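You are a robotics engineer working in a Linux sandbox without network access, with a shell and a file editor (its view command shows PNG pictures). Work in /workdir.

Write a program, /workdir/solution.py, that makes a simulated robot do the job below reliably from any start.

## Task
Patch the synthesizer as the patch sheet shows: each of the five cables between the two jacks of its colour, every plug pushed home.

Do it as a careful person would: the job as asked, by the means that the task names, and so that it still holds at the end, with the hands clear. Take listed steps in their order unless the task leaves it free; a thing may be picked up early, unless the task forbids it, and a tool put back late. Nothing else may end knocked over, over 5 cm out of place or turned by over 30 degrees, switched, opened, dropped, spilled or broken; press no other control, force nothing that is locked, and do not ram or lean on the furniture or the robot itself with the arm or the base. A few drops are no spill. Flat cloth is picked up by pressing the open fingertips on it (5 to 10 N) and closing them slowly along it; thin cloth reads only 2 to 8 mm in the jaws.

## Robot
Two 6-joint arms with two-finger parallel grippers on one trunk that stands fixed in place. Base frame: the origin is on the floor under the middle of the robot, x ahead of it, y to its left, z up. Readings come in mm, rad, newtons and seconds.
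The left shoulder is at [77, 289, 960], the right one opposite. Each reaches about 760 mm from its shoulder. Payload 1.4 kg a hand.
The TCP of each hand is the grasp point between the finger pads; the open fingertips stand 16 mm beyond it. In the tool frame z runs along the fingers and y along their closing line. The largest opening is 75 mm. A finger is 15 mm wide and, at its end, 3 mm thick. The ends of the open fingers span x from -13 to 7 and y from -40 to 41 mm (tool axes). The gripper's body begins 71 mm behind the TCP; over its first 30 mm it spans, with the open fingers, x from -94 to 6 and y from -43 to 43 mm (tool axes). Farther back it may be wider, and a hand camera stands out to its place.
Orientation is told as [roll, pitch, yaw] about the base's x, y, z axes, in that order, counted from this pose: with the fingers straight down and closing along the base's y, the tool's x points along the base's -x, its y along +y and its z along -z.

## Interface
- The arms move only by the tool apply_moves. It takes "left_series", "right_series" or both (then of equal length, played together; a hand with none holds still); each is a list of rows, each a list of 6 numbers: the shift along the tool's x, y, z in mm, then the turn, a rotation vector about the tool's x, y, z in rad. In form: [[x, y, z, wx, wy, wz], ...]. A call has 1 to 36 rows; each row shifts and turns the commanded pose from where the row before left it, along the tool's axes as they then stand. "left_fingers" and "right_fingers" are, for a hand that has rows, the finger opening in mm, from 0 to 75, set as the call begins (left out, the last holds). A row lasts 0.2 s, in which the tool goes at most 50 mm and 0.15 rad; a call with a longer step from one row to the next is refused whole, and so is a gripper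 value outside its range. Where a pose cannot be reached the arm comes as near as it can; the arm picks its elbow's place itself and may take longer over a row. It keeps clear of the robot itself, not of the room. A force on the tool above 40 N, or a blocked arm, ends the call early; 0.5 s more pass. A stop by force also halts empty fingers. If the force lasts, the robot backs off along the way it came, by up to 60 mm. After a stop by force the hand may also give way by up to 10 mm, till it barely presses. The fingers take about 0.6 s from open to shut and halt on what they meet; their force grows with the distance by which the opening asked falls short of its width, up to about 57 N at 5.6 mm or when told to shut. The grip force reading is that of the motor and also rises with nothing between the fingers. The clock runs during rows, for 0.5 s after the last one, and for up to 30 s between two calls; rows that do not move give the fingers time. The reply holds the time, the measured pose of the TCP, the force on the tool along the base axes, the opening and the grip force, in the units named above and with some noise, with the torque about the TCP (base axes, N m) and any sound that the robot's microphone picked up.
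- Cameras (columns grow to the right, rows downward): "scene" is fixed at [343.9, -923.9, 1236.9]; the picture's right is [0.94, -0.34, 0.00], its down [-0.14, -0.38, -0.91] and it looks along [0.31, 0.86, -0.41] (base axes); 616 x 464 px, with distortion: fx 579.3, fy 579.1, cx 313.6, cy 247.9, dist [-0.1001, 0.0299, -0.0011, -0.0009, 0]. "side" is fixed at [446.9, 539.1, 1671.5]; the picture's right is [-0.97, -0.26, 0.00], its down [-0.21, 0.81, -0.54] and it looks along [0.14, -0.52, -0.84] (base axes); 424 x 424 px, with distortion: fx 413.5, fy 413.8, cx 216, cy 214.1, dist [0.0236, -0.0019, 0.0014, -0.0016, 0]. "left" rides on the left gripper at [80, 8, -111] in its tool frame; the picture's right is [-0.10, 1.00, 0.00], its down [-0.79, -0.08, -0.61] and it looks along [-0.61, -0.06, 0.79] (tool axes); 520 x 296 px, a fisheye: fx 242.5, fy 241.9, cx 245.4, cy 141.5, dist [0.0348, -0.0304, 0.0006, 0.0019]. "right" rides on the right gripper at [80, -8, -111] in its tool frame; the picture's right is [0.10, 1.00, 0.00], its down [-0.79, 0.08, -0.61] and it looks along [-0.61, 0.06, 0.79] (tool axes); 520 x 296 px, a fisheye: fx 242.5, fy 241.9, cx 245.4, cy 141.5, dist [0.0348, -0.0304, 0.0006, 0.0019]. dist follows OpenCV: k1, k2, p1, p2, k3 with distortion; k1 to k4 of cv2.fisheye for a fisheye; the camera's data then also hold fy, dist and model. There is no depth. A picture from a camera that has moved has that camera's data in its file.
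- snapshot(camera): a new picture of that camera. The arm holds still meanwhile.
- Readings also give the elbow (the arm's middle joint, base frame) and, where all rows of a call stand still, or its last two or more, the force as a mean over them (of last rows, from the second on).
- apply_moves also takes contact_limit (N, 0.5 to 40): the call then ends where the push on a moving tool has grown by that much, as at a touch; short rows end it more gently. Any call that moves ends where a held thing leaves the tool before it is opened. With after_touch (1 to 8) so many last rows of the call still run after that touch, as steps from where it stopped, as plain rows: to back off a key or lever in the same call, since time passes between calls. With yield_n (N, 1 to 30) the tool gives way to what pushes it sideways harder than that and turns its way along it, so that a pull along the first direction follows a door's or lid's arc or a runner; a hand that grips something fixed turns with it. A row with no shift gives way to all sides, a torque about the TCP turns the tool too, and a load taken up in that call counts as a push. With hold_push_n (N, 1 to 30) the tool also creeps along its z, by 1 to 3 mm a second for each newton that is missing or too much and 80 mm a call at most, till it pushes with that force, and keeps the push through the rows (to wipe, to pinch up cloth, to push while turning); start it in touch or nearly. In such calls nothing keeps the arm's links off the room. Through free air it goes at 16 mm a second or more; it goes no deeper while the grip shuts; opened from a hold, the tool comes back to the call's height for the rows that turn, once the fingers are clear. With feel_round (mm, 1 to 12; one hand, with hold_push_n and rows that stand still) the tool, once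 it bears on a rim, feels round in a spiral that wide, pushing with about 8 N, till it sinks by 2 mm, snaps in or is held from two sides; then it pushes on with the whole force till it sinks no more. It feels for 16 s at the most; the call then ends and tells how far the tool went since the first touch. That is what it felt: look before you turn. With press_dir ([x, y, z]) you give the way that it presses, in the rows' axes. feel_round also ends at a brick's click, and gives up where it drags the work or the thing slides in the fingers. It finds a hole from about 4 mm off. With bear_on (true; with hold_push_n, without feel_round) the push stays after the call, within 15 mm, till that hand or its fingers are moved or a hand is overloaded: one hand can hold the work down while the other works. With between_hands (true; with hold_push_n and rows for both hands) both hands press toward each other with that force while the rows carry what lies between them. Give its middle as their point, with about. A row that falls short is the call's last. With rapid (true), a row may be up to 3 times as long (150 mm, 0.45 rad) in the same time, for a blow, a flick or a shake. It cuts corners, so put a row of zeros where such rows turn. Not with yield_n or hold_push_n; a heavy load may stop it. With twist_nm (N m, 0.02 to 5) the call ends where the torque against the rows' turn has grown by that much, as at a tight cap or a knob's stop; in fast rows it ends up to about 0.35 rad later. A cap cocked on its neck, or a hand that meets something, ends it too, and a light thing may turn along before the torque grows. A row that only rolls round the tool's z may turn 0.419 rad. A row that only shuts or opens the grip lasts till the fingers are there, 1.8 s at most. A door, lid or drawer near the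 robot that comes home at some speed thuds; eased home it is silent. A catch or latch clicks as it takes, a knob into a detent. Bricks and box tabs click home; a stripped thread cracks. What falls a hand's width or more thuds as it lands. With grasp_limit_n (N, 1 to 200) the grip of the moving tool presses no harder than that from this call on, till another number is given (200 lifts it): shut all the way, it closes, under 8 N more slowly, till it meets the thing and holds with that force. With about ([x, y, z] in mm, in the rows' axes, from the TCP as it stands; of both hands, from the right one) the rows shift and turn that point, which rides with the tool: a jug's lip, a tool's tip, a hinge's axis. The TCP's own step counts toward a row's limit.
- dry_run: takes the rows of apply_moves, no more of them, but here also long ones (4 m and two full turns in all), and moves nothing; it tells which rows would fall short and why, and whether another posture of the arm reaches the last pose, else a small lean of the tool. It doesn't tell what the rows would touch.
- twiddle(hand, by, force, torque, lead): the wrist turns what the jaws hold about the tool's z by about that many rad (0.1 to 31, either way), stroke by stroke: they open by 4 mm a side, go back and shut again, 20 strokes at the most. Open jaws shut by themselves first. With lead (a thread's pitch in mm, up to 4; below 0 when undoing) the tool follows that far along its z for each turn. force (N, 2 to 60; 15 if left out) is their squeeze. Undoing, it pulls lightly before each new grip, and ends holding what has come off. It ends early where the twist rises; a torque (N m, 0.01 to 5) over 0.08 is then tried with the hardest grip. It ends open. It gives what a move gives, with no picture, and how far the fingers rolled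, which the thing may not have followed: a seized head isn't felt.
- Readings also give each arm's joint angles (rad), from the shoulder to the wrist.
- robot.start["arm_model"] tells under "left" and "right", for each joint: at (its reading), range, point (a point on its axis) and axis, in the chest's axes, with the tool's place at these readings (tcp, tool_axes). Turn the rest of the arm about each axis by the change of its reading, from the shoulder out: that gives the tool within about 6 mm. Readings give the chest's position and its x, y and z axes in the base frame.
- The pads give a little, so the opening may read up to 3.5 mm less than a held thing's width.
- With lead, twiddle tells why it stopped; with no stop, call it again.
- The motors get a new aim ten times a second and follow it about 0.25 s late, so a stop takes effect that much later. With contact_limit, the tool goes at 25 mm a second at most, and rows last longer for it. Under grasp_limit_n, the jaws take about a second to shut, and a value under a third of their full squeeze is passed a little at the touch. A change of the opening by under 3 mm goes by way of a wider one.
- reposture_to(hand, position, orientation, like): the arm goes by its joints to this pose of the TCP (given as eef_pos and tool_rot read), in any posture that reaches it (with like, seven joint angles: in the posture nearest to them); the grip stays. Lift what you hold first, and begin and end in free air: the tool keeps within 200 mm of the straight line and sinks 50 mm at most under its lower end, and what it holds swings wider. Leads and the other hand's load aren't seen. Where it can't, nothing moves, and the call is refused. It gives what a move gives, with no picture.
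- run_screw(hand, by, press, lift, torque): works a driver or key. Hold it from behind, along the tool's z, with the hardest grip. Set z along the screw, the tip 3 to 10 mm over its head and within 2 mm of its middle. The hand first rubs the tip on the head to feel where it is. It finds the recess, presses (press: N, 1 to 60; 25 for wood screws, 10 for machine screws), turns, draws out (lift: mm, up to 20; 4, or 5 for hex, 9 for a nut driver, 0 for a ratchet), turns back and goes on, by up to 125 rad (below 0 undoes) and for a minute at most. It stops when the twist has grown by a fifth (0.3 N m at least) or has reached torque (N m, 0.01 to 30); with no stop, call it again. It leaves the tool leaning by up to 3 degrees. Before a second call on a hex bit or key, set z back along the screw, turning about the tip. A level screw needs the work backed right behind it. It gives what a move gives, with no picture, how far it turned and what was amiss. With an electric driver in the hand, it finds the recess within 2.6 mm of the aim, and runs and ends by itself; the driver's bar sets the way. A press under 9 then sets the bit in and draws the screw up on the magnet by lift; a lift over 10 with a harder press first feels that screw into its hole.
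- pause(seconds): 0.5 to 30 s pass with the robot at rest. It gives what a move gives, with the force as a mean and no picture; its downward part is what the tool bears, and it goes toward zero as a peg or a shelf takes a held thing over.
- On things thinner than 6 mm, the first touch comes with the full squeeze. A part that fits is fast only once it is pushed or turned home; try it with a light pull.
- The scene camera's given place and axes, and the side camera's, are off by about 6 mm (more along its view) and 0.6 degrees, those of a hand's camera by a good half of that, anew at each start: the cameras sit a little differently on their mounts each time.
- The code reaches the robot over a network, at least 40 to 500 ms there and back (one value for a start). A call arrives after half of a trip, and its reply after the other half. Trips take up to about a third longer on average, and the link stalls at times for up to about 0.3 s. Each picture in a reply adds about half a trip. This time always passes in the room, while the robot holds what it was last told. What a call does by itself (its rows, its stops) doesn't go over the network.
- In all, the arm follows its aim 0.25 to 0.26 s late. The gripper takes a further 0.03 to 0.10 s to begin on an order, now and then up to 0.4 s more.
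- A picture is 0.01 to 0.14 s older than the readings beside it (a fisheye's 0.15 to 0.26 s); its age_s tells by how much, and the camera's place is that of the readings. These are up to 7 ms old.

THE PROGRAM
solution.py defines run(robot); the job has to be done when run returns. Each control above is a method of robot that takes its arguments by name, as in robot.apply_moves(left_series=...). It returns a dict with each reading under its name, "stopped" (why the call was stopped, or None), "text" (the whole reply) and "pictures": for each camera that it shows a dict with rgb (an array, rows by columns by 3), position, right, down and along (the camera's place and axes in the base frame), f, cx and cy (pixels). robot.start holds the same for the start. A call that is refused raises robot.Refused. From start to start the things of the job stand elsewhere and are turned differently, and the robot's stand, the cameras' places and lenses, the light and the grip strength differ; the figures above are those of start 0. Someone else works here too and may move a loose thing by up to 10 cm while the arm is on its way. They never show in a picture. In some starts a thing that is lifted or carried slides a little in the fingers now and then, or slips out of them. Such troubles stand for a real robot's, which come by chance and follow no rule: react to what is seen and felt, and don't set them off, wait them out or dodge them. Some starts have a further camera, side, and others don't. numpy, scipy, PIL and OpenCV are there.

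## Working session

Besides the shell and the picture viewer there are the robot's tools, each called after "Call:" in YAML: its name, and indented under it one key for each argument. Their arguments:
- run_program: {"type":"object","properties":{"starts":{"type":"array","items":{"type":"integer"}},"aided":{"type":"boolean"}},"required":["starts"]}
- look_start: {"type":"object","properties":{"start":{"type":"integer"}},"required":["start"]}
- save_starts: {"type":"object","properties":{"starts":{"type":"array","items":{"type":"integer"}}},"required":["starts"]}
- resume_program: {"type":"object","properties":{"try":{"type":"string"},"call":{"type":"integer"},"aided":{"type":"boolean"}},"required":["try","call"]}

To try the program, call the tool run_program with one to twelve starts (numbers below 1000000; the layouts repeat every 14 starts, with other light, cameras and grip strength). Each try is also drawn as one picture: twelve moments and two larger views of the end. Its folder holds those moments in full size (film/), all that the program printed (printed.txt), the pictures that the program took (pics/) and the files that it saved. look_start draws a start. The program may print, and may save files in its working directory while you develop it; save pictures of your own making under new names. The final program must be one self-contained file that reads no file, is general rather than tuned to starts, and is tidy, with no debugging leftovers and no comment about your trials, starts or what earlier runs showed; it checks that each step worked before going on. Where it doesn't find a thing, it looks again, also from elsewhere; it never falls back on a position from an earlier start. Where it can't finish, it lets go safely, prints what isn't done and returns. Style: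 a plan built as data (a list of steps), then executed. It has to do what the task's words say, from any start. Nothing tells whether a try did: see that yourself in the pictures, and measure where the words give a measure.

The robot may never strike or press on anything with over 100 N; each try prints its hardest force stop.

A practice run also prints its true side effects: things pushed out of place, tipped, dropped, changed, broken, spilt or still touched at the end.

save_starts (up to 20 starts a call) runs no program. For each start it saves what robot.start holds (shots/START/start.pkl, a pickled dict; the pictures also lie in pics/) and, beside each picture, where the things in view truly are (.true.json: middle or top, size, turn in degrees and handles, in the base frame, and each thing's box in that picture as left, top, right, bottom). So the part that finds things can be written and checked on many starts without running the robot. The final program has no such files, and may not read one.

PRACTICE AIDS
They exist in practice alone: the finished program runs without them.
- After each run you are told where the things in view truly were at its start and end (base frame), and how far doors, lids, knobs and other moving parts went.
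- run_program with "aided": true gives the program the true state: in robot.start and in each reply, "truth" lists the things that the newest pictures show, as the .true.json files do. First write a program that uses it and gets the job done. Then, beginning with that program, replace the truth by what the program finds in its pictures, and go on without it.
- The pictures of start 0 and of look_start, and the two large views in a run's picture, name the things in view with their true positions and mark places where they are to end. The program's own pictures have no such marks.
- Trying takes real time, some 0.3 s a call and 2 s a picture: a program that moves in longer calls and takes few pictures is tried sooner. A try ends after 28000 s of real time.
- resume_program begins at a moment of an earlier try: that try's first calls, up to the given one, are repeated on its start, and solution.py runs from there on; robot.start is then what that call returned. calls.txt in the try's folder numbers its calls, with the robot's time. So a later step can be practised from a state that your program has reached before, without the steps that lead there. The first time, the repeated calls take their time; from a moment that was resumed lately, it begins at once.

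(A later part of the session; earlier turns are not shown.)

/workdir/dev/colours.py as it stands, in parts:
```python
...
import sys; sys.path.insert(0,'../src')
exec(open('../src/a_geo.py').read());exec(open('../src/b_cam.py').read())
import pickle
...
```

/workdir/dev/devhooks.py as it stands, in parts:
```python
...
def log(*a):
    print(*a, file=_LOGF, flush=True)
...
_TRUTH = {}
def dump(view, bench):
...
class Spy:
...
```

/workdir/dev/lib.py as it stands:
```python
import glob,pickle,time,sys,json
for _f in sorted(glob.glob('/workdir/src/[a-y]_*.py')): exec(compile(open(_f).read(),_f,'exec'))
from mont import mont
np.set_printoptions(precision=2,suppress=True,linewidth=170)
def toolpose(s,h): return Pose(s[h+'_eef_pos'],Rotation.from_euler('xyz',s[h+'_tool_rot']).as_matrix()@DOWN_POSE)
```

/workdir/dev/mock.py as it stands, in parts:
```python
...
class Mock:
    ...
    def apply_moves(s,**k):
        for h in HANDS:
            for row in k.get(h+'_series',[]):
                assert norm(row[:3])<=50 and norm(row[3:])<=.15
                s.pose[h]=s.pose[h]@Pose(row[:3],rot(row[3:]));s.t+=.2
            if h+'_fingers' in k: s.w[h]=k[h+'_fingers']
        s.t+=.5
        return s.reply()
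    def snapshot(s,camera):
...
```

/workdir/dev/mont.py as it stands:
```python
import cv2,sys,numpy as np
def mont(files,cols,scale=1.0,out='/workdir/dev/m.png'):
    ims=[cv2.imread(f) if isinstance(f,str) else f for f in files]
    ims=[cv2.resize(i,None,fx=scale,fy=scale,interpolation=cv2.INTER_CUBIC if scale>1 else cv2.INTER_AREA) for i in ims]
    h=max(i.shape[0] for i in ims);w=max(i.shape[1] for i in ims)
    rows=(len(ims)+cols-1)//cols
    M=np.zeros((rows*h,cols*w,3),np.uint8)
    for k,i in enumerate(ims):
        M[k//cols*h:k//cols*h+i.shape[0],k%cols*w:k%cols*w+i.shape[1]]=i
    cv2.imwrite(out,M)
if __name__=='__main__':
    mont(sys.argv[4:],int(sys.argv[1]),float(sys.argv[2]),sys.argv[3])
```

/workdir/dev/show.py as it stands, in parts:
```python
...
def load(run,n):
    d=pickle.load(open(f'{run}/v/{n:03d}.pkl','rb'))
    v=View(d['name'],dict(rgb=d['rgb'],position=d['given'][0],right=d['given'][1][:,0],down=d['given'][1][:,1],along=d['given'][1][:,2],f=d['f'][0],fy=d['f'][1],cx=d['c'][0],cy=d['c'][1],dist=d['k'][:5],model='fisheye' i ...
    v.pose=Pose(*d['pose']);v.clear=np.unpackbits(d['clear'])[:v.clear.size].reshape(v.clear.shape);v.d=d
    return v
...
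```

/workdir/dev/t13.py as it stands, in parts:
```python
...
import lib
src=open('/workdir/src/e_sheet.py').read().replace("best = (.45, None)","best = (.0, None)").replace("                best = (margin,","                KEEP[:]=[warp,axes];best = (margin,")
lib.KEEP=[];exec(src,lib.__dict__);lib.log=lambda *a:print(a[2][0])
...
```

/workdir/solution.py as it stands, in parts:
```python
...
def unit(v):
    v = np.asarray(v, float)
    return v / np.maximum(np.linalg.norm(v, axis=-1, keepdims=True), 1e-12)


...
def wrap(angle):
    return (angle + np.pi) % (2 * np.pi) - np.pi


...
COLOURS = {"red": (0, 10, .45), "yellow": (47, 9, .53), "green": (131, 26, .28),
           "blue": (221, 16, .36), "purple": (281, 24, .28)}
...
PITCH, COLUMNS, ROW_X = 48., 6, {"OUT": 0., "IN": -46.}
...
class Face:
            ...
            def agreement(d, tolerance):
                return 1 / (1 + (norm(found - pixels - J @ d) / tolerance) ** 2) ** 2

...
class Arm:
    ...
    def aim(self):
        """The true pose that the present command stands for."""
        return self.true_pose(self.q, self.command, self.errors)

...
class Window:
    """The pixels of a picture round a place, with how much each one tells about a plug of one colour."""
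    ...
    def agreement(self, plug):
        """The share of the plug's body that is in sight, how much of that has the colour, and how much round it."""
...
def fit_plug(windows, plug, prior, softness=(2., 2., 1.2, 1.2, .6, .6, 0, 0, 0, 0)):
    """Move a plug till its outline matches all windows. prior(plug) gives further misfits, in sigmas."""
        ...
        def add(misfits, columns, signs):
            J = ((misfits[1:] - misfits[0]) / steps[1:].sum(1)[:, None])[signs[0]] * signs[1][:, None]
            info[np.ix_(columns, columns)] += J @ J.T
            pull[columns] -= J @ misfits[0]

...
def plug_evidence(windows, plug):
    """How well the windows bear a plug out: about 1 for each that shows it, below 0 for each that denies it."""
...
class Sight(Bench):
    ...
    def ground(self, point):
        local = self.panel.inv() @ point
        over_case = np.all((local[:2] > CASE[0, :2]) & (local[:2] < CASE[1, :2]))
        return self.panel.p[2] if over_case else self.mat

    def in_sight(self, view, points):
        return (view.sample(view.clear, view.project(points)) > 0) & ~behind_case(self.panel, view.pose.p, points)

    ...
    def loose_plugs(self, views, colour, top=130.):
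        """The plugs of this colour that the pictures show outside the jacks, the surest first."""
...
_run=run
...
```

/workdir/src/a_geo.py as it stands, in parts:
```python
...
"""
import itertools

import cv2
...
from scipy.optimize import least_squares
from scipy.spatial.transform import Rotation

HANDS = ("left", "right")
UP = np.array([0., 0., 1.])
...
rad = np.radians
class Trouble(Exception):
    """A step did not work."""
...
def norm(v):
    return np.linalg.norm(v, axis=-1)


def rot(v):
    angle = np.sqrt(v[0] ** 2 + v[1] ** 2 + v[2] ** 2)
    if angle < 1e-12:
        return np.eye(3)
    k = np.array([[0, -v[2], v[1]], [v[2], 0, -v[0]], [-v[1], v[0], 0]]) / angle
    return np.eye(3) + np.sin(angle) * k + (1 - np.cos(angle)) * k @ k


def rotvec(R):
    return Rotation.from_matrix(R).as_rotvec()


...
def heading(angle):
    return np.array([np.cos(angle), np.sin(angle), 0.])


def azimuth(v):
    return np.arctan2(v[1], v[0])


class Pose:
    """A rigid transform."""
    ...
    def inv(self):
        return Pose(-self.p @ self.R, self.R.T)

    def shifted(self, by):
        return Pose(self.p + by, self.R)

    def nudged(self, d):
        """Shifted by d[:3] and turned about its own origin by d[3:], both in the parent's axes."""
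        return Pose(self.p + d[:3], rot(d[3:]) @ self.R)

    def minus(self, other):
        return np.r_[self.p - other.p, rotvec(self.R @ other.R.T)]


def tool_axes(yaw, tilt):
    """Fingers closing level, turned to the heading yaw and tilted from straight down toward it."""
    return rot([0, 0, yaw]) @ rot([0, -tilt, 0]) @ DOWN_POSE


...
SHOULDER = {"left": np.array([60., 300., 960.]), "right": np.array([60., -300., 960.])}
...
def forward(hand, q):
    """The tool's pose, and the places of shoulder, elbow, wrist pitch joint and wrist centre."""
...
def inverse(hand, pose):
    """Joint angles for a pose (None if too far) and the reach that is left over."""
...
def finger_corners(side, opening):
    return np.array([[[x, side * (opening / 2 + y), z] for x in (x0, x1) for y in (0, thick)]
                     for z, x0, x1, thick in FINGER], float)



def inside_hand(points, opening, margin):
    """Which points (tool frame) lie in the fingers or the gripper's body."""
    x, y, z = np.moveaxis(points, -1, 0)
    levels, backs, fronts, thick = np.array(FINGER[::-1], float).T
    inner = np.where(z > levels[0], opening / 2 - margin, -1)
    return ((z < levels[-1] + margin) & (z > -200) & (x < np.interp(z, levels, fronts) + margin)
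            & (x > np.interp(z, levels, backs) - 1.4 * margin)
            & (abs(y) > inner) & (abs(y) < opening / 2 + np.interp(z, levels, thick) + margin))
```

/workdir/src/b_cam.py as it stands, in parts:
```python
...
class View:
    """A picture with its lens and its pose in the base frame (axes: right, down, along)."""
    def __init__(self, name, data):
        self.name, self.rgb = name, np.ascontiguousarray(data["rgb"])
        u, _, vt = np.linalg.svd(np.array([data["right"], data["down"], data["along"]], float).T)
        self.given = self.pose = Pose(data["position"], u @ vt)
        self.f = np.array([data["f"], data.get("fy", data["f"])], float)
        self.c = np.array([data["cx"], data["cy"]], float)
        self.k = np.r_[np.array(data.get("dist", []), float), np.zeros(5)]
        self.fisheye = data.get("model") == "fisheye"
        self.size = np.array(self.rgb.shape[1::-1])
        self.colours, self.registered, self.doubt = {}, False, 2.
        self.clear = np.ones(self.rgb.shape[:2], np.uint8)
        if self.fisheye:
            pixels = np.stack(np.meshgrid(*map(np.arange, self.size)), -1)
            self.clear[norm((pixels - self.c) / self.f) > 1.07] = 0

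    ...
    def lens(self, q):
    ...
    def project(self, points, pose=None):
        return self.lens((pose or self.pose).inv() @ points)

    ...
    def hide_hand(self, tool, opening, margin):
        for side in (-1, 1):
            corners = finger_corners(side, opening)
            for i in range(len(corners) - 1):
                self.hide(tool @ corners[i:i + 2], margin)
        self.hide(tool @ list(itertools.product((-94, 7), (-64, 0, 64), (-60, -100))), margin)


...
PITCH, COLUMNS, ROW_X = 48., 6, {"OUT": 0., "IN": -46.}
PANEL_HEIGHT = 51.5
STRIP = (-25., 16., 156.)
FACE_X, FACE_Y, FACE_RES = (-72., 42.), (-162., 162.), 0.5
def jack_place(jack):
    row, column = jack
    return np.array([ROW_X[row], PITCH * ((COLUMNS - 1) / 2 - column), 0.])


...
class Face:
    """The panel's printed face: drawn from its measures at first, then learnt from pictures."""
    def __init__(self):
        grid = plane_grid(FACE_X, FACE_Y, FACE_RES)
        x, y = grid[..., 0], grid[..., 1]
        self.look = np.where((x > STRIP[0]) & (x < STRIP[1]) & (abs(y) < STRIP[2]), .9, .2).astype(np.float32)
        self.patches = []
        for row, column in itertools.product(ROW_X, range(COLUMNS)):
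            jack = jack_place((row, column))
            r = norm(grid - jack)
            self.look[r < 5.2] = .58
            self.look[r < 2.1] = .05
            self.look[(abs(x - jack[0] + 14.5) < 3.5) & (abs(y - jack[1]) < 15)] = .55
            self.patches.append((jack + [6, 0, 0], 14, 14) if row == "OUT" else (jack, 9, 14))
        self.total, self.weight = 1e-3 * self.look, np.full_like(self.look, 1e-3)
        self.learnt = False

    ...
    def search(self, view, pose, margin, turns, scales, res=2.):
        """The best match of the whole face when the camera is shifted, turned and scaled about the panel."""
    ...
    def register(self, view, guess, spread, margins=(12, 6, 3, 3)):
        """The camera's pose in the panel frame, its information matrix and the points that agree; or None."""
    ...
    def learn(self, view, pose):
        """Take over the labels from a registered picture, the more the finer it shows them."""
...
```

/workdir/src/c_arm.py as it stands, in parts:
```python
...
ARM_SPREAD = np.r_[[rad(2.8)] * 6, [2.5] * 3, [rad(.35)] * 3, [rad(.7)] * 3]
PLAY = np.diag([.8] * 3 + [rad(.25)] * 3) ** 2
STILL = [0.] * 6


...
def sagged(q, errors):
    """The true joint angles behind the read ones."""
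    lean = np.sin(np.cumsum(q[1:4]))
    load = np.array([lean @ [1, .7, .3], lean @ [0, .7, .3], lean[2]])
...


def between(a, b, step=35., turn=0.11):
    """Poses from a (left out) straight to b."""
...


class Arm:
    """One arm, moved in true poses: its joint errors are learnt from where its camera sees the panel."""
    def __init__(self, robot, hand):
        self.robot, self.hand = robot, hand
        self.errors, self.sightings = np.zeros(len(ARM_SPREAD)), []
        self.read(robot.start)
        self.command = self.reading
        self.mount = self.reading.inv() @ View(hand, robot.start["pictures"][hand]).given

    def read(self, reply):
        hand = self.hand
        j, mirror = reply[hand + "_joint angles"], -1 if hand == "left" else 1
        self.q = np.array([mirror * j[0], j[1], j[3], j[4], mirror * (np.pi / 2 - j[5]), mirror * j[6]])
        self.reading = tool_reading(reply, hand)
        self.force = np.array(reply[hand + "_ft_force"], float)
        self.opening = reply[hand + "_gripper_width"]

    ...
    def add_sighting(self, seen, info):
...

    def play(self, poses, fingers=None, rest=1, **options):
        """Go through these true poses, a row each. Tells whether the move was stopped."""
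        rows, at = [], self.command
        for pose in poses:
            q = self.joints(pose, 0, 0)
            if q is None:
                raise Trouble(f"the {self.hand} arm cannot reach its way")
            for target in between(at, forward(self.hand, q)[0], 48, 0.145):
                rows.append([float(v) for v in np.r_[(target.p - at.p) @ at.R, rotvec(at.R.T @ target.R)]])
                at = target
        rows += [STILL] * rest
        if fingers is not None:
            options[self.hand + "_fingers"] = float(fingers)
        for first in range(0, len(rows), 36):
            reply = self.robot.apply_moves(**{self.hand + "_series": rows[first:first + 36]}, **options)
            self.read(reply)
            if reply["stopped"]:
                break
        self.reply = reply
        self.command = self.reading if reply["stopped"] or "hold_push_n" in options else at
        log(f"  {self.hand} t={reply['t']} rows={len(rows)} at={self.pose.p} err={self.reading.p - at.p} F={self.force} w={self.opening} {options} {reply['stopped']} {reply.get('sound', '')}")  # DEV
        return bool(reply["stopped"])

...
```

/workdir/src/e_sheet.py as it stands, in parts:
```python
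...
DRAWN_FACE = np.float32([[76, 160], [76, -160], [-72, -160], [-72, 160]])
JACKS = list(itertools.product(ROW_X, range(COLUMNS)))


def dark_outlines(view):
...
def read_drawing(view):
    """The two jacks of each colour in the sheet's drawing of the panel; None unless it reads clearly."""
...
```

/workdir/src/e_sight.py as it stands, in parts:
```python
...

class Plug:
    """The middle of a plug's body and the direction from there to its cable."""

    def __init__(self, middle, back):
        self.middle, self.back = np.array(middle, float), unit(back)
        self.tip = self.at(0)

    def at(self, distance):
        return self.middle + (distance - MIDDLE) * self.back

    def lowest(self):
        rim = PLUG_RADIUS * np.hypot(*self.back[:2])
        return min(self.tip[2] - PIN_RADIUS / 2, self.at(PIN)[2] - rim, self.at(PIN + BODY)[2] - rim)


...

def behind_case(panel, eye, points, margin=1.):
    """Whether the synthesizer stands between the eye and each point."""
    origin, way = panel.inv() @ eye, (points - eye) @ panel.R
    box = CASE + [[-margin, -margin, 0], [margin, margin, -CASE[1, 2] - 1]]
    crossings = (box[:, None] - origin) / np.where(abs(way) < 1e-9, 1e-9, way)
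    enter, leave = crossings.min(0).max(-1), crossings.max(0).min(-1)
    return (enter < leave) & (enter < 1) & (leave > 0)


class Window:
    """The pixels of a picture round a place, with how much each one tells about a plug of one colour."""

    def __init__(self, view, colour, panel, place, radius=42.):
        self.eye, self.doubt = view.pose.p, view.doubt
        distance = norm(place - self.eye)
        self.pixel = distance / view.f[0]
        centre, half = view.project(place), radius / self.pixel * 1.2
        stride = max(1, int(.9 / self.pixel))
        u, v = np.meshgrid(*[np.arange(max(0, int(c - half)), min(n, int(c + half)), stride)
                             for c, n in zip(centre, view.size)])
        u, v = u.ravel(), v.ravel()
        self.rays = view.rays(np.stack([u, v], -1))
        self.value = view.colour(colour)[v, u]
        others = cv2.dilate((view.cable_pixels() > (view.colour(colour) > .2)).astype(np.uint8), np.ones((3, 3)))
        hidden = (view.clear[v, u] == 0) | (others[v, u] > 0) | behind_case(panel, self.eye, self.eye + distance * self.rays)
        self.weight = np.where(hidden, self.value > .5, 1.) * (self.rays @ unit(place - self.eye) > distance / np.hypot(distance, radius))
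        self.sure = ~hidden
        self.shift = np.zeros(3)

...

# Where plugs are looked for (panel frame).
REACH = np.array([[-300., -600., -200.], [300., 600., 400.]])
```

```bash
cd /workdir; cp -r src dev/src_v1; python3 - <<'EOF'
import re
p='src/c_arm.py';s=open(p).read()
s=s.replace('''STILL = [0.] * 6
''','''STIFFNESS = 1000 * np.array([250., 400., 250., 14., 17., 17.])  # of the joints, in N mm a rad
STILL = [0.] * 6
''')
s=s.replace('''        self.errors, self.sightings = np.zeros(len(ARM_SPREAD)), []
        self.read(robot.start)
        self.command = self.reading
        self.mount = self.reading.inv() @ View(hand, robot.start["pictures"][hand]).given
''','''        self.errors, self.sightings, self.heard = np.zeros(len(ARM_SPREAD)), [], ""
        self.read(robot.start)
        self.command = self.reading
        self.lens = View(hand, robot.start["pictures"][hand])
        self.mount = self.reading.inv() @ self.lens.given
''')
s=s.replace('''        self.force = np.array(reply[hand + "_ft_force"], float)
''','''        self.force = np.array(reply[hand + "_ft_force"], float)  # DEV
''')
s=s[:s.index('    def play(')]+'''    def play(self, poses, fingers=None, rest=1):
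        """Go through these true poses, a row each, and stand still for some more."""
        rows, at = [], self.command
        for pose in poses:
            q = self.joints(pose, 0, 0)
            if q is None:
                raise Trouble(f"the {self.hand} arm cannot reach its way")
            for target in between(at, forward(self.hand, q)[0], 48, 0.145):
                rows.append([float(v) for v in np.r_[(target.p - at.p) @ at.R, rotvec(at.R.T @ target.R)]])
                at = target
        rows += [STILL] * rest
        grip = {} if fingers is None else {self.hand + "_fingers": float(fingers)}
        for first in range(0, len(rows), 36):
            try:
                reply = self.robot.apply_moves(**{self.hand + "_series": rows[first:first + 36]}, **grip)
            except self.robot.Refused as refusal:
                raise Trouble(f"a move was refused: {refusal}")
            self.read(reply)
            self.heard += " ".join(line for line in reply["text"].splitlines() if line.startswith("heard"))
            log(f"  {self.hand} t={reply['t']} rows={len(rows)} at={self.pose.p} err={self.reading.p - at.p} F={self.force} w={self.opening} {grip} {reply['stopped']}")  # DEV
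            if reply["stopped"] or "out of reach" in reply["text"]:
                self.command = self.reading
                raise Trouble(f"the {self.hand} arm was stopped: {reply['stopped'] or 'out of reach'}")
        self.command = at

    def line(self, target, step=35., **options):
        self.play(between(self.aim, target, step), **options)

    def grip(self, opening):
        self.play([], fingers=opening, rest=5)

    def approach(self, target, way, tolerance):
        """Come to a pose, always along the same way, till it is met. Gives the shift that the command needs."""
        trim = np.zeros(3)
        for _ in range(3):
            lead_in = between(self.aim, target.shifted(trim + 12 * way), 15)
            self.play(lead_in + [target.shifted(trim + d * way) for d in (8, 5, 2, 0)], rest=2)
            error = target.p - self.pose.p
            if norm(error - way * (error @ way)) < tolerance:
                break
            trim += .8 * error
        return trim

    def pressing(self, pose, point, force):
        """The pose to command so that the soft joints, at this pose, press a point of the tool straight down."""
        q = inverse(self.hand, pose)[0]
        if q is None:
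            raise Trouble(f"the {self.hand} arm cannot reach its way")
        heights = [(forward(self.hand, q + d)[0] @ point)[2] for d in np.vstack([np.zeros(6), 1e-4 * np.eye(6)])]
        bend = -force * (np.array(heights[1:]) - heights[0]) / 1e-4 / STIFFNESS
        poses = (forward(self.hand, q + share * bend)[0] for share in (1, .7, .4))
        return next((bent for bent in poses if self.joints(bent, 0, 0) is not None), pose)
'''
open(p,'w').write(s)

p='src/b_cam.py';s=open(p).read()
s=s.replace('''PANEL_HEIGHT = 51.5
''','''JACKS = list(itertools.product(ROW_X, range(COLUMNS)))
PANEL_HEIGHT = 51.5
''').replace("for row, column in itertools.product(ROW_X, range(COLUMNS)):","for row, column in JACKS:")
s=s.replace("self.colours, self.registered, self.doubt = {}, False, 2.","self.colours, self.doubt = {}, 2.5")
open(p,'w').write(s)
p='src/e_sheet.py';s=open(p).read()
s=s.replace("JACKS = list(itertools.product(ROW_X, range(COLUMNS)))\n","")
open(p,'w').write(s)
EOF
cat > src/d_world.py <<'EOF'


# ---------------------------------------------------------------- the room

PIN, BODY, RELIEF = 14., 24., 10.
MIDDLE, PLUG_LENGTH = PIN + BODY / 2, PIN + BODY + RELIEF
PLUG_RADIUS, PIN_RADIUS, CABLE_RADIUS = 6., 1.75, 2.
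HOME = -13.5  # the height of a pin's tip over the panel when it is pushed home

# Boxes in the panel frame; then the robot's own trunk in the base frame.
CASE = np.array([[-75., -172., -PANEL_HEIGHT], [79., 172., 3.]])
KNOBS = np.array([[42., -132., 0.], [68., 132., 17.]])
BEYOND_MAT = np.array([[[270., -600., -60.], [600., 600., 200.]], [[120., 420., -60.], [600., 700., 50.]],
                       [[120., -700., -60.], [600., -420., 50.]]])
TRUNK = np.array([[[-150., -432., 795.], [172., 432., 860.]], [[10., 255., 860.], [110., 345., 1000.]],
                  [[10., -345., 860.], [110., -255., 1000.]]])


def box_distance(points, box):
    off = np.maximum(box[0] - points, points - box[1])
    return norm(np.maximum(off, 0)) + np.minimum(off.max(-1), 0)


def box_crossed(box, start, ends):
    """Whether the line from the start to each end passes through the box."""
    way = ends - start
    crossings = (box[:, None] - start) / np.where(abs(way) < 1e-9, 1e-9, way)
    enter, leave = crossings.min(0).max(-1), crossings.max(0).min(-1)
    return (enter < leave) & (enter < 1) & (leave > 0)


def seated_box(jack):
    return jack_place(jack) + np.array([[-6.5, -6.5, 0], [6.5, 6.5, BODY + RELIEF / 2]])


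@functools.lru_cache(maxsize=200)
def hand_shape(hand, opening):
    """Points that span the hand (tool frame), their radii, and which of them are fingertips."""
    fingers = np.concatenate([finger_corners(side, opening) for side in (-1, 1)], 1)
    fingers = np.concatenate([fingers, np.linspace(fingers[0], fingers[1], 5)[1:-1], fingers[1:3].mean(0)[None]])
    fingers = fingers.reshape(-1, 3)
    body = list(itertools.product((-94, -44, 6), (-43, 0, 43), (-71, -101)))
    stick = np.linspace([80, 8 if hand == "left" else -8, -121], [0, 0, -121], 5)
    wrist = [[-44, 0, z] for z in (-130, -165, -200)]
    points = np.concatenate([fingers, body, stick, wrist])
    radii = np.r_[np.zeros(len(fingers) + len(body)), 15, [6] * 4, 30, 34, 38]
    return points, radii, points[:, 2] > -30


def arm_shape(arm, q, opening):
    """Balls that cover the whole arm in the base frame, from the shoulder out."""
    tool, joints = forward(arm.hand, sagged(q, arm.errors))
    points, radii, _ = hand_shape(arm.hand, round(opening))
    links = np.concatenate([np.linspace(a, b, 6) for a, b in zip(joints[:-1], joints[1:])])
    return np.concatenate([links, tool @ points]), np.r_[[42] * len(links), radii + 4]


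def in_open_view(lens, pixels, margin):
    """Whether these pixels of a hand's camera lie inside its picture and clear of its own narrow fingers."""
    u, v = pixels[..., 0] - lens.c[0], pixels[..., 1] - lens.c[1]
    inside = (v > margin - lens.c[1]) & (np.hypot(u, v) < lens.f[0] - margin) & (v < lens.c[1] - margin)
    return inside & (v < -32 - margin + np.maximum(abs(u) - 30, 0) * 1.2)


class Bench:
    """What is known about the workplace, and the means to look and to travel in it."""

    def __init__(self, robot):
        self.robot = robot
        self.arms = {hand: Arm(robot, hand) for hand in HANDS}
        self.fixed = [name for name in robot.start["pictures"] if name not in HANDS]
        self.face = Face()
        self.panel = None
        self.seated = {}  # the colour in each jack that holds a plug
        self.holder = None  # the arm that holds a plug

    def other(self, arm):
        return self.arms[HANDS[arm.hand == "left"]]

    @property
    def mat(self):
        return self.panel.p[2] - PANEL_HEIGHT

    # -- looking

    def picture(self, name):
        """A new picture, a hand's posed by its arm."""
        view = View(name, self.robot.snapshot(camera=name)["pictures"][name])
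        if name in HANDS:
            view.pose = self.arms[name].pose @ self.arms[name].camera
        for arm in self.arms.values():
            view.hide_hand(arm.pose, arm.opening, 6 if arm.hand == name else 4)
        dump(view, self)  # DEV
        return view

    def search_panel(self, view):
        """Look for the panel all over the picture: its pose in the base frame, or None."""
        middle = Pose([480, 0, SHOULDER["left"][2] - 170])
        turns = rad(np.arange(-90, 91, 5))
        _, pose = self.face.search(view, middle.inv() @ view.pose, 320, turns, (.84, .92, 1, 1.09, 1.2), 4.)
        _, pose = self.face.search(view, pose, 30, rad(np.arange(-4, 5, 2)), (.96, 1, 1.04))
        found = self.face.register(view, pose, (25, .02 if view.name in self.fixed else .1))
        log("search", view.name, found and len(found[2]))  # DEV
        if found is None or len(found[2]) < 8:
            return None
        panel = view.pose @ found[0].inv()
        return Pose(panel.p, rot([0, 0, azimuth(panel.R[:, 0])]))

    def find_panel(self):
        for name in self.fixed + list(HANDS):
            self.panel = self.search_panel(self.picture(name))
            if self.panel:
                return
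        raise Trouble("the synthesizer is not in sight")

    def look(self, arm):
        """A hand's picture, posed by the panel if that is in view."""
        view = self.picture(arm.hand)
        guess = self.panel.inv() @ view.pose
        if len(arm.sightings) < 3:
            _, guess = self.face.search(view, guess, 60, rad(np.arange(-12, 13, 3)), (.9, 1, 1.1))
            found = self.face.register(view, guess, (15, .1), (16, 10, 6, 3, 3))
        else:
            found = self.face.register(view, guess, (3, .02))
        log("look", arm.hand, found and (len(found[2]), (self.panel @ found[0]).minus(view.pose) * [1, 1, 1, 57.3, 57.3, 57.3]))  # DEV
        if found:
            seen, info, points = found
            view.pose, view.doubt = self.panel @ seen, max(.6, 12 / (len(points) + 3))
            if len(points) >= (30 if self.face.learnt else 10) and not self.seated and not self.holder:
                self.face.learn(view, seen)
            if len(points) >= 10:
                arm.add_sighting(seen, info)
                arm.errors = ARM_SPREAD * least_squares(
                    lambda z: arm.misfit(z * ARM_SPREAD, self.panel), arm.errors / ARM_SPREAD,
                    loss="soft_l1", f_scale=2, max_nfev=4).x
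        return view

    def settle_frames(self):
        """Fit the panel's place together with both arms' errors."""
        arms, first, n = list(self.arms.values()), self.panel, len(ARM_SPREAD)

        def panel_of(z):
            return first.nudged(np.r_[15 * z[:3], 0, 0, .03 * z[3]])

        def misfit(z):
            return np.concatenate([z[:4]] + [arm.misfit(z[4 + i * n:4 + (i + 1) * n] * ARM_SPREAD, panel_of(z))
                                             for i, arm in enumerate(arms)])

        start = np.concatenate([np.zeros(4)] + [arm.errors / ARM_SPREAD for arm in arms])
        z = least_squares(misfit, start, loss="soft_l1", f_scale=2, max_nfev=8).x
        self.panel = panel_of(z)
        for i, arm in enumerate(arms):
            arm.errors = z[4 + i * n:4 + (i + 1) * n] * ARM_SPREAD
            log("errors", arm.hand, np.degrees(arm.errors[:6]), arm.errors[6:9], np.degrees(arm.errors[9:]))  # DEV
        log("panel", self.panel.p, np.degrees(azimuth(self.panel.R[:, 0])), "rms", np.std(misfit(z)))  # DEV

    # -- room to move

    def clearance(self, arm, pose, opening):
        """How far the fingertips stay from the things on the table, and the rest of the hand from the table too."""
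        points, radii, tips = hand_shape(arm.hand, round(opening))
        local = self.panel.inv() @ pose @ points
        boxes = np.array([CASE, KNOBS, *BEYOND_MAT, *map(seated_box, self.seated)])
        gap = box_distance(local[:, None], boxes.swapaxes(0, 1)).min(1)
        return gap[tips].min(), (np.minimum(gap, local[:, 2] + PANEL_HEIGHT) - radii)[~tips].min()

    def off_trunk(self, arm, q, opening):
        balls, radii = (part[9:] for part in arm_shape(arm, q, opening))
        return (box_distance(balls[:, None], TRUNK.swapaxes(0, 1)).min(1) - radii).min()

    def off_other_arm(self, arm, q, opening):
        other = self.other(arm)
        (mine, r), (theirs, s) = arm_shape(arm, q, opening), arm_shape(other, other.q, other.opening)
        return (cdist(mine, theirs) - r[:, None] - s).min()

    def can_take(self, arm, pose, opening, spare=3., margin=.03):
        """Whether the arm reaches this pose clear of the trunk."""
        q = arm.joints(pose, spare, margin)
        return q is not None and self.off_trunk(arm, q, opening) > 4

    def route(self, arm, target, opening, load=None):
        """Poses that lead to the target clear of everything: straight, else by the joints, else over the top."""
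        start = arm.aim
        tangle = CASE + [[-15, -15, 0], [15, 15, 65 if self.seated else 15]]

        def raised(pose, height):
            outward = heading(azimuth(pose.p - SHOULDER[arm.hand]))
            for pitch, back in itertools.product((0, .15, .3, .5), (0, 30, -30, 60, 100)):
                tried = Pose(pose.p + height * UP - back * outward, rot(pitch * np.cross(outward, UP)) @ pose.R)
                if self.can_take(arm, tried, opening):
                    return tried
            return pose

        def by_joints(a, b):
            qa, qb = (inverse(arm.hand, pose)[0] for pose in (a, b))
            if qa is None or qb is None:
                return between(a, b)
            n = int(max(abs(qb - qa).max() / .08, len(between(a, b))))
            return [forward(arm.hand, q)[0] for q in np.linspace(qa, qb, n + 2)[1:]]

        def gap(pose):
            points = self.panel.inv() @ pose @ np.array([[0, 0, 16], [80, 0, -121], [0, 0, 16] if load is None else load])
            return np.array([min(*self.clearance(arm, pose, opening), points[:, 2].min() + PANEL_HEIGHT),
                             box_distance(points, tangle).min() + 15])

        def allowed(path):
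            for pose in path:
                q = arm.joints(pose, 0.5, 0.01)
                if q is None or self.off_trunk(arm, q, opening) < 0 or self.off_other_arm(arm, q, opening) < 12:
                    return False
                need = np.min([[25, 25]] + [g - 2 + .35 * norm(pose.p - p) for p, g in ends], 0)
                if np.any(gap(pose) < need):
                    return False
            return True

        ends = [(pose.p, gap(pose)) for pose in (start, target)]
        for rise, fall in sorted(itertools.product((0, 50, 100, 160), repeat=2), key=sum):
            a, b = raised(start, rise) if rise else start, raised(target, fall) if fall else target
            for middle in (between, by_joints):
                path = (between(start, a) if rise else []) + middle(a, b) + (between(b, target) if fall else [])
                if allowed(path):
                    return path
        return None

    def travel(self, arm, target, fingers=None, load=None):
        path = self.route(arm, target, arm.opening if fingers is None else fingers, load)
        if path is None:
            raise Trouble(f"the {arm.hand} arm finds no free way")
        arm.play(path, fingers, rest=2)
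        lag = arm.reading.minus(arm.command)
        if not self.holder and (norm(lag[:3]) > 8 or norm(lag[3:]) > .05):
            arm.command = arm.reading

    def park(self, arm):
        side = 1 if arm.hand == "left" else -1
        place = Pose([320, side * 460, self.panel.p[2] + 190], tool_axes(side * .4, 0))
        if norm(arm.pose.p - place.p) > 40:
            self.travel(arm, place)

    # -- places to look from

    def viewpoints(self, arm, spot, worth):
        """Poses of this arm that show a spot, the best first.

        worth(eyes, jacks) rates the camera's places, given how many jacks each has in view.
        """
        outward, options = azimuth(spot - SHOULDER[arm.hand]), []
        places = np.array(list(itertools.product(range(-210, 121, 30), range(-210, 211, 30), (60, 100, 140))), float)
        places += [spot[0], spot[1], self.panel.p[2]]
        over_case = box_distance(self.panel.inv() @ places * [1, 1, 0], CASE) < 40
        places = places[~over_case | (places[:, 2] > self.panel.p[2] + 80)]
        jacks, start = self.panel @ [jack_place(jack) for jack in JACKS], self.panel.inv() @ spot
        screens = [CASE - [[0, 0, 0], [0, 0, 4]]] + [seated_box(jack) for jack in self.seated]
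        screens = [box for box in screens if box_distance(start, box) > 0]
        for yaw, tilt in itertools.product(outward + rad(np.arange(-75, 76, 15)), rad([-15, 0, 15, 30, 45])):
            axes = tool_axes(yaw, tilt)
            eyes, turn = places + axes @ arm.camera.p, axes @ arm.camera.R
            seen = in_open_view(arm.lens, arm.lens.lens((spot - eyes) @ turn), 35)
            tools, eyes = places[seen], eyes[seen]
            shown = in_open_view(arm.lens, arm.lens.lens((jacks - eyes[:, None]) @ turn), 15).sum(1)
            screened = sum(box_crossed(box, start, self.panel.inv() @ eyes) for box in screens)
            values = worth(eyes, shown) * .2 ** screened
            options += [(values[i], Pose(tools[i], axes)) for i in np.flatnonzero(values > 0)]
        for value, pose in sorted(options, key=lambda option: -option[0]):
            if self.can_take(arm, pose, 10, 10, .1) and min(self.clearance(arm, pose, 10)) > 35:
                yield value, pose

    def view_from_best(self, arms, spot, worth):
        """Take one of these arms to the best place to look at the spot from, and look."""
        options = heapq.merge(*[zip(self.viewpoints(arm, spot, worth), itertools.repeat(arm)) for arm in arms],
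                              key=lambda option: -option[0][0])
        tries = 0
        for (_, pose), arm in options:
            if not self.holder:
                self.park(self.other(arm))
            elif inside_hand(self.holder.pose.inv() @ np.linspace(spot, pose @ arm.camera.p, 60), 12, 2).any():
                continue
            if self.off_other_arm(arm, arm.joints(pose), 10) > 25:
                path = self.route(arm, pose, 10)
                if path:
                    arm.play(path, 0 if arm.opening > 12 else None, rest=2)
                    return self.look(arm)
                tries += 1
                if tries > 8:
                    break
        return None

    def calibrate(self, arm):
        """Show the panel to the hand's camera from postures that differ as much as they can."""
        jacks, options, visited = self.panel @ [jack_place(jack) for jack in JACKS], [], []
        for x, y, z, yaw, tilt in itertools.product(
                (-130, -80, -30, 20), range(-180, 181, 60), (85, 120), range(-80, 81, 40), (-5, 15, 35, 55)):
            pose = self.panel @ Pose([x, y, z], tool_axes(rad(yaw), rad(tilt)))
            camera = pose @ arm.camera
            shown = in_open_view(arm.lens, arm.lens.project(jacks, camera), 22)
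            fineness = (shown * (camera.p[2] - jacks[:, 2]) / norm(jacks - camera.p) ** 2).sum()
            if (shown.sum() >= 9 and fineness > .018 and self.can_take(arm, pose, 12, 15, .15)
                    and min(self.clearance(arm, pose, 12)) > 45):
                options.append((pose, arm.joints(pose), shown.sum(), fineness))
        self.park(self.other(arm))
        while options and len(arm.sightings) < 4 and len(visited) < 8:
            if arm.sightings:
                options.sort(key=lambda o: min(norm(o[1] - q) for q in visited) * (o[2] * o[3]) ** .5)
            else:
                options.sort(key=lambda o: o[2] + 60 * o[3])
            pose, q, *_ = options.pop()
            path = self.route(arm, pose, 12)
            if path:
                visited.append(q)
                arm.play(path, 0, rest=2)
                self.look(arm)
        if len(arm.sightings) < 3:
            raise Trouble(f"the {arm.hand} camera cannot make out the panel")
EOF
python3 - <<'EOF'
p='/workdir/src/a_geo.py';s=open(p).read()
s=s.replace("import itertools\n","import functools\nimport heapq\nimport itertools\nfrom collections import namedtuple\n").replace("from scipy.spatial.transform","from scipy.spatial.distance import cdist\nfrom scipy.spatial.transform").replace("\n\n\n\ndef inside_hand","\n\n\ndef inside_hand")
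open(p,'w').write(s)
p='/workdir/src/e_sight.py';s=open(p).read()
a=s.index('def behind_case');b=s.index('class Window')
s=s[:a]+'''def behind_case(panel, eye, points):
    """Whether the synthesizer stands between the eye and each point."""
    return box_crossed(CASE + [[-1, -1, 0], [1, 1, -4]], panel.inv() @ eye, panel.inv() @ points)


'''+s[b:]
s=s.replace('''

# Where plugs are looked for (panel frame).
REACH = np.array([[-300., -600., -200.], [300., 600., 400.]])
''','').replace('''

class Plug:''','''# Where plugs are looked for (panel frame).
REACH = np.array([[-300., -600., -200.], [300., 600., 400.]])


class Plug:''').replace("        self.sure = ~hidden\n","")
open(p,'w').write(s)
EOF
```

```text
(no output)
```

```bash
cd /workdir; python3 - <<'EOF'
p='src/d_world.py';s=open(p).read()
a=s.index('        def raised(pose, height):');b=s.index('        def by_joints')
s=s[:a]+s[b:]
s=s.replace('''    def route(self, arm, target, opening, load=None):''','''    def raised(self, arm, pose, height, opening):
        """A pose so much higher, pitched up or drawn in as far as the arm needs it."""
        outward = heading(azimuth(pose.p - SHOULDER[arm.hand]))
        for pitch, back in itertools.product((0, .15, .3, .5, .8), (0, 30, -30, 60, 100)):
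            tried = Pose(pose.p + height * UP - back * outward, rot(pitch * np.cross(outward, UP)) @ pose.R)
            if self.can_take(arm, tried, opening):
                return tried
        return pose

    def route(self, arm, target, opening, load=None):''')
s=s.replace("            a, b = raised(start, rise) if rise else start, raised(target, fall) if fall else target\n","""            a = self.raised(arm, start, rise, opening) if rise else start
            b = self.raised(arm, target, fall, opening) if fall else target
""")
open(p,'w').write(s)
EOF
cat > src/f_plan.py <<'EOF'


# ---------------------------------------------------------------- grasps
# A plug's pose has its origin at the pin's tip and its z axis toward the cable. In a grasp its y axis is the
# closing line, and lean is the angle from the pin to the fingers (above 0 with the camera on the pin's side).

FINGERS_FROM = 23.  # from the pin's tip to where the fingers begin
STEEP = rad(60)
SEATING_LEANS = range(45, 81, 5)
NARROW, WIDE = 20., 28.

Seat = namedtuple("Seat", "cost mouth")


def plug_pose(tip, back, roll=0.):
    """With no roll, the y axis is level and the x axis points down."""
    across = unit(np.cross(UP, back)) if abs(back[2]) < .999 else np.array([0., 1., 0.])
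    across = rot(np.asarray(back) * roll) @ across
    return Pose(tip, np.array([np.cross(across, back), across, back]).T)


@functools.lru_cache(maxsize=1000)
def in_hand(lean, bite=PLUG_RADIUS):
    """A plug's pose in the tool frame when the fingertips reach past its axis by bite."""
    axes, side = rot([0, np.pi + lean, 0]), np.sign(lean)
    corners = finger_corners(1, 0)[0] @ axes
    return Pose(axes @ [side * ((side * corners[:, 0]).max() - bite), 0, corners[:, 2].min() - FINGERS_FROM], axes)


class Grasp:
    """A way for an arm to take a plug where it lies; the closing jaws turn the plug by skew."""

    def __init__(self, bench, arm, plug, lean, roll=0., skew=0., radius=PLUG_RADIUS):
        self.bench, self.arm, self.plug, self.lean, self.roll, self.skew = bench, arm, plug, lean, roll, skew
        self.point, back = plug.at(FINGERS_FROM + 5), rot([0, 0, skew]) @ plug.back
        pose = plug_pose(self.point - (FINGERS_FROM + 5) * back, back, roll + np.pi * (lean < 0))
        tips = np.concatenate([finger_corners(side, 2 * radius)[0] for side in (-1, 1)])
        self.height = ((pose @ in_hand(lean).inv() @ tips)[:, 2] - bench.ground(self.point)).min()
        self.bite = PLUG_RADIUS + min(self.height, 0) / max(abs(pose.R[2, 0]), .3)
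        self.held = in_hand(lean, round(self.bite, 1))
        self.tool = pose @ self.held.inv()
        self.away = -np.sign(lean) * pose.R[:, 0]
        self.opening, self.direct, self.cost = WIDE, False, 0.

    def again(self, plug):
        """The same grasp for a plug that lies a little differently."""
        grasp = Grasp(self.bench, self.arm, plug, self.lean, self.roll, self.skew)
        grasp.opening, grasp.direct = self.opening, self.direct
        return grasp

    def hover(self, height=40.):
        """A pose to come from and to go back to, pitched as little as the wrist allows; or None."""
        outward = heading(azimuth(self.tool.p - SHOULDER[self.arm.hand]))
        for pitch, way in itertools.product(rad([0, 6, 12, 18]), (-self.tool.R[:, 2], self.away, UP)):
            pose = Pose(self.tool.p + height * way, rot(pitch * np.cross(outward, UP)) @ self.tool.R)
            if (self.bench.can_take(self.arm, pose, self.opening)
                    and min(self.bench.clearance(self.arm, pose, self.opening)) > 3):
                return pose
        return None


class Planner(Sight):
    """Chooses how to take, lay down and put in plugs."""

    def room_for(self, grasp, others=()):
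        """The hand's least clearance in this grasp; below 0 if the arm cannot take it."""
        arm = grasp.arm
        if grasp.bite < 0.8 or not self.can_take(arm, grasp.tool, grasp.opening):
            return -1
        on_case = self.ground(grasp.point) > self.mat
        tips, rest = self.clearance(arm, grasp.tool.shifted(8 * on_case * UP), grasp.opening)
        room = min(3 * tips - 6, rest - 6)
        if room > 0 and len(others) and inside_hand(grasp.tool.inv() @ others, grasp.opening, PLUG_RADIUS).any():
            room = 0
        return room if room < 0 or grasp.hover() else -1

    def seat_for(self, arm, held, jack):
        """The plug's best pose at the jack's mouth for this hold, with its cost; or None."""
        place, front, seats = self.panel @ jack_place(jack), azimuth(self.panel.R[:, 0]), []
        for turn in rad(np.arange(-82.5, 83, 7.5)):
            mouth = Pose(place, rot([0, 0, front + turn]))
            home, high = (mouth.shifted(h * UP) @ held.inv() for h in (HOME, 40))
            if self.can_take(arm, home, NARROW, 10, .1) and self.can_take(arm, high, NARROW, 5, .05):
                tips, rest = self.clearance(arm, home, NARROW)
                if tips > 1 and rest > -2:
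                    cost = abs(turn) + .7 * abs(arm.joints(home)[4]) + 8 / min(rest + 6, 25) + 4 / min(tips, 7)
                    seats.append(Seat(cost, mouth))
        return min(seats, key=lambda seat: seat.cost, default=None)

    def seating_costs(self, jack):
        """What it costs to put a plug into this jack, for each hand and lean (degrees) that can."""
        seats = {(hand, lean): self.seat_for(arm, in_hand(rad(lean)), jack)
                 for hand, arm in self.arms.items() for lean in SEATING_LEANS}
        return {key: seat.cost + 2 * abs(rad(key[1]) - STEEP) for key, seat in seats.items() if seat}

    def choose_grasp(self, plug, seating, others=()):
        """The best way to take a plug, or None. A direct grasp can go into the jack as it is."""
        flat, options, best = max(1 - 1.5 * abs(plug.back[2]), 0), [], None
        rolls = range(-45, 46, 5) if flat > .5 else range(-180, 180, 15)
        leans = [*SEATING_LEANS, *range(90, 141, 10), *range(-40, -141, -10)]
        for hand, lean, roll, skew in itertools.product(HANDS, leans, rolls, (0, -12, 12, -24, 24)):
            if norm(plug.middle - SHOULDER[hand]) < 800:
                cost = seating.get((hand, lean), 9 + abs(abs(lean) - 80) / 60) + abs(roll) * flat / 40 + abs(skew) / 15
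                options.append((cost, hand, lean, roll, skew))
        for cost, hand, lean, roll, skew in sorted(options):
            if best and cost > best.cost:
                break
            grasp = Grasp(self, self.arms[hand], plug, rad(lean), rad(roll), rad(skew))
            grasp.direct = (hand, lean) in seating and grasp.bite > 3.5
            cost += .7 * (PLUG_RADIUS - grasp.bite) + 7 * ((hand, lean) in seating and not grasp.direct)
            if best and cost > best.cost:
                continue
            for grasp.opening, extra in ((WIDE, 0), (NARROW, 1.5)):
                room = self.room_for(grasp, others)
                if room >= 0:
                    grasp.cost = cost + extra + 12 / (min(room, 20) + 3) - .5
                    best = grasp if best is None or grasp.cost < best.cost else best
                    break
        if best:  # DEV
            log(f"grasp {best.arm.hand} lean {np.degrees(best.lean):.0f} roll {np.degrees(best.roll):.0f} skew {np.degrees(best.skew):.0f} bite {best.bite:.1f} direct {best.direct} cost {best.cost:.1f} room {self.room_for(best, others):.1f} open {best.opening}")  # DEV
        return best

    def choose_stage(self, grasp, seating, anchor, others):
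        """Where to lay a held plug so that it can be taken again in a direct grasp; or None.

        With an anchor, where its other end is seated, the plug should point away from there.
        """
        options, best = [], (50, None)
        for x, y, turn in itertools.product(range(-65, 130, 20), range(-370, 371, 20), rad(np.arange(-180, 180, 15))):
            plug = Plug(self.panel @ [x, y, PLUG_RADIUS - PANEL_HEIGHT], self.panel.R @ heading(turn))
            from_case = box_distance(np.array([x, y, -20]), CASE)
            crowding = max(70 - norm(others - plug.middle).min(), 0) / 10 if len(others) else 0
            cost = norm(plug.middle - grasp.point) / 200 + crowding + 60 / max(from_case - 20, 1)
            if anchor is None:
                cost += abs(turn) + abs(x + 45) / 40
            else:
                needed = norm(plug.at(90) - anchor) + 70
                cost += 1.5 * abs(wrap(azimuth(anchor - plug.middle) - azimuth(plug.back)))
                cost += abs(needed - 250) / 40 + 99 * (needed > 320)
            options.append((cost, plug))
        for cost, plug in sorted(options, key=lambda option: option[0]):
            if cost + min(seating.values(), default=99) > best[0]:
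                break
            lay = Grasp(self, grasp.arm, plug, grasp.lean)
            if self.room_for(lay) < 3:
                continue
            for (hand, lean), extra in sorted(seating.items(), key=lambda item: item[1]):
                takes = (Grasp(self, self.arms[hand], plug, rad(lean), 0, skew) for skew in (0, -.25, .25))
                if cost + extra < best[0] and all(self.room_for(take) > 3 for take in takes):
                    best = (cost + extra, lay)
        if best[1]:  # DEV
            log(f"stage cost {best[0]:.1f} at {self.panel.inv() @ best[1].plug.middle} heading {np.degrees(azimuth(best[1].plug.back @ self.panel.R)):.0f}")  # DEV
        return best[1]
EOF
cat > src/g_work.py <<'EOF'


# ---------------------------------------------------------------- the work

# Places round the synthesizer to look at for loose plugs (panel frame).
ZONES = np.array([[-30, 260, -45], [-30, -260, -45], [175, -40, -45], [0, 0, 10], [-105, 0, -45],
                  [130, 260, -45], [130, -260, -45]])
HANGING = 370.  # how high a plug is lifted for its whole cable to follow


def differs(eyes, spot, views):
    """From 0 to 1, how much a look from these eyes adds to the earlier looks at the spot."""
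    angles = [np.arccos(np.clip(unit(eyes - spot) @ unit(view.pose.p - spot), -1, 1)) for view in views]
    return np.min([np.ones(len(eyes))] + [(angle / rad(45)) ** 2 for angle in angles], 0)


class Patcher(Planner):
    """Finds, takes and seats plugs."""

    def __init__(self, robot):
        super().__init__(robot)
        self.lying = {colour: [] for colour in COLOURS}  # where loose plugs were last seen
        self.pushed = set()  # the jacks whose plugs were found home

    # -- finding

    def look_at(self, spot, views):
        """Add a picture of a spot on the table to these views, from a new direction."""
        earlier = [view for view in views if self.in_sight(view, spot[None])[0] and norm(view.pose.p - spot) < 380]

        def worth(eyes, jacks):
            steepness = np.minimum(unit(eyes - spot)[:, 2] / .7, 1) ** 2
            return differs(eyes, spot, earlier) * steepness * (1 + np.minimum(jacks, 6) / 8) / np.maximum(norm(eyes - spot), 230)

        view = self.view_from_best(self.arms.values(), spot, worth)
        if view:
            views.append(view)

    def survey(self):
        views = []
        for spot in self.panel @ ZONES[[0, 2, 1]]:
            for _ in range(2):
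                self.look_at(spot, views)
        for colour in COLOURS:
            self.lying[colour] = self.loose_plugs(views, colour)
            check_lying(self, colour, self.lying[colour])  # DEV
        return views

    def locate(self, colour):
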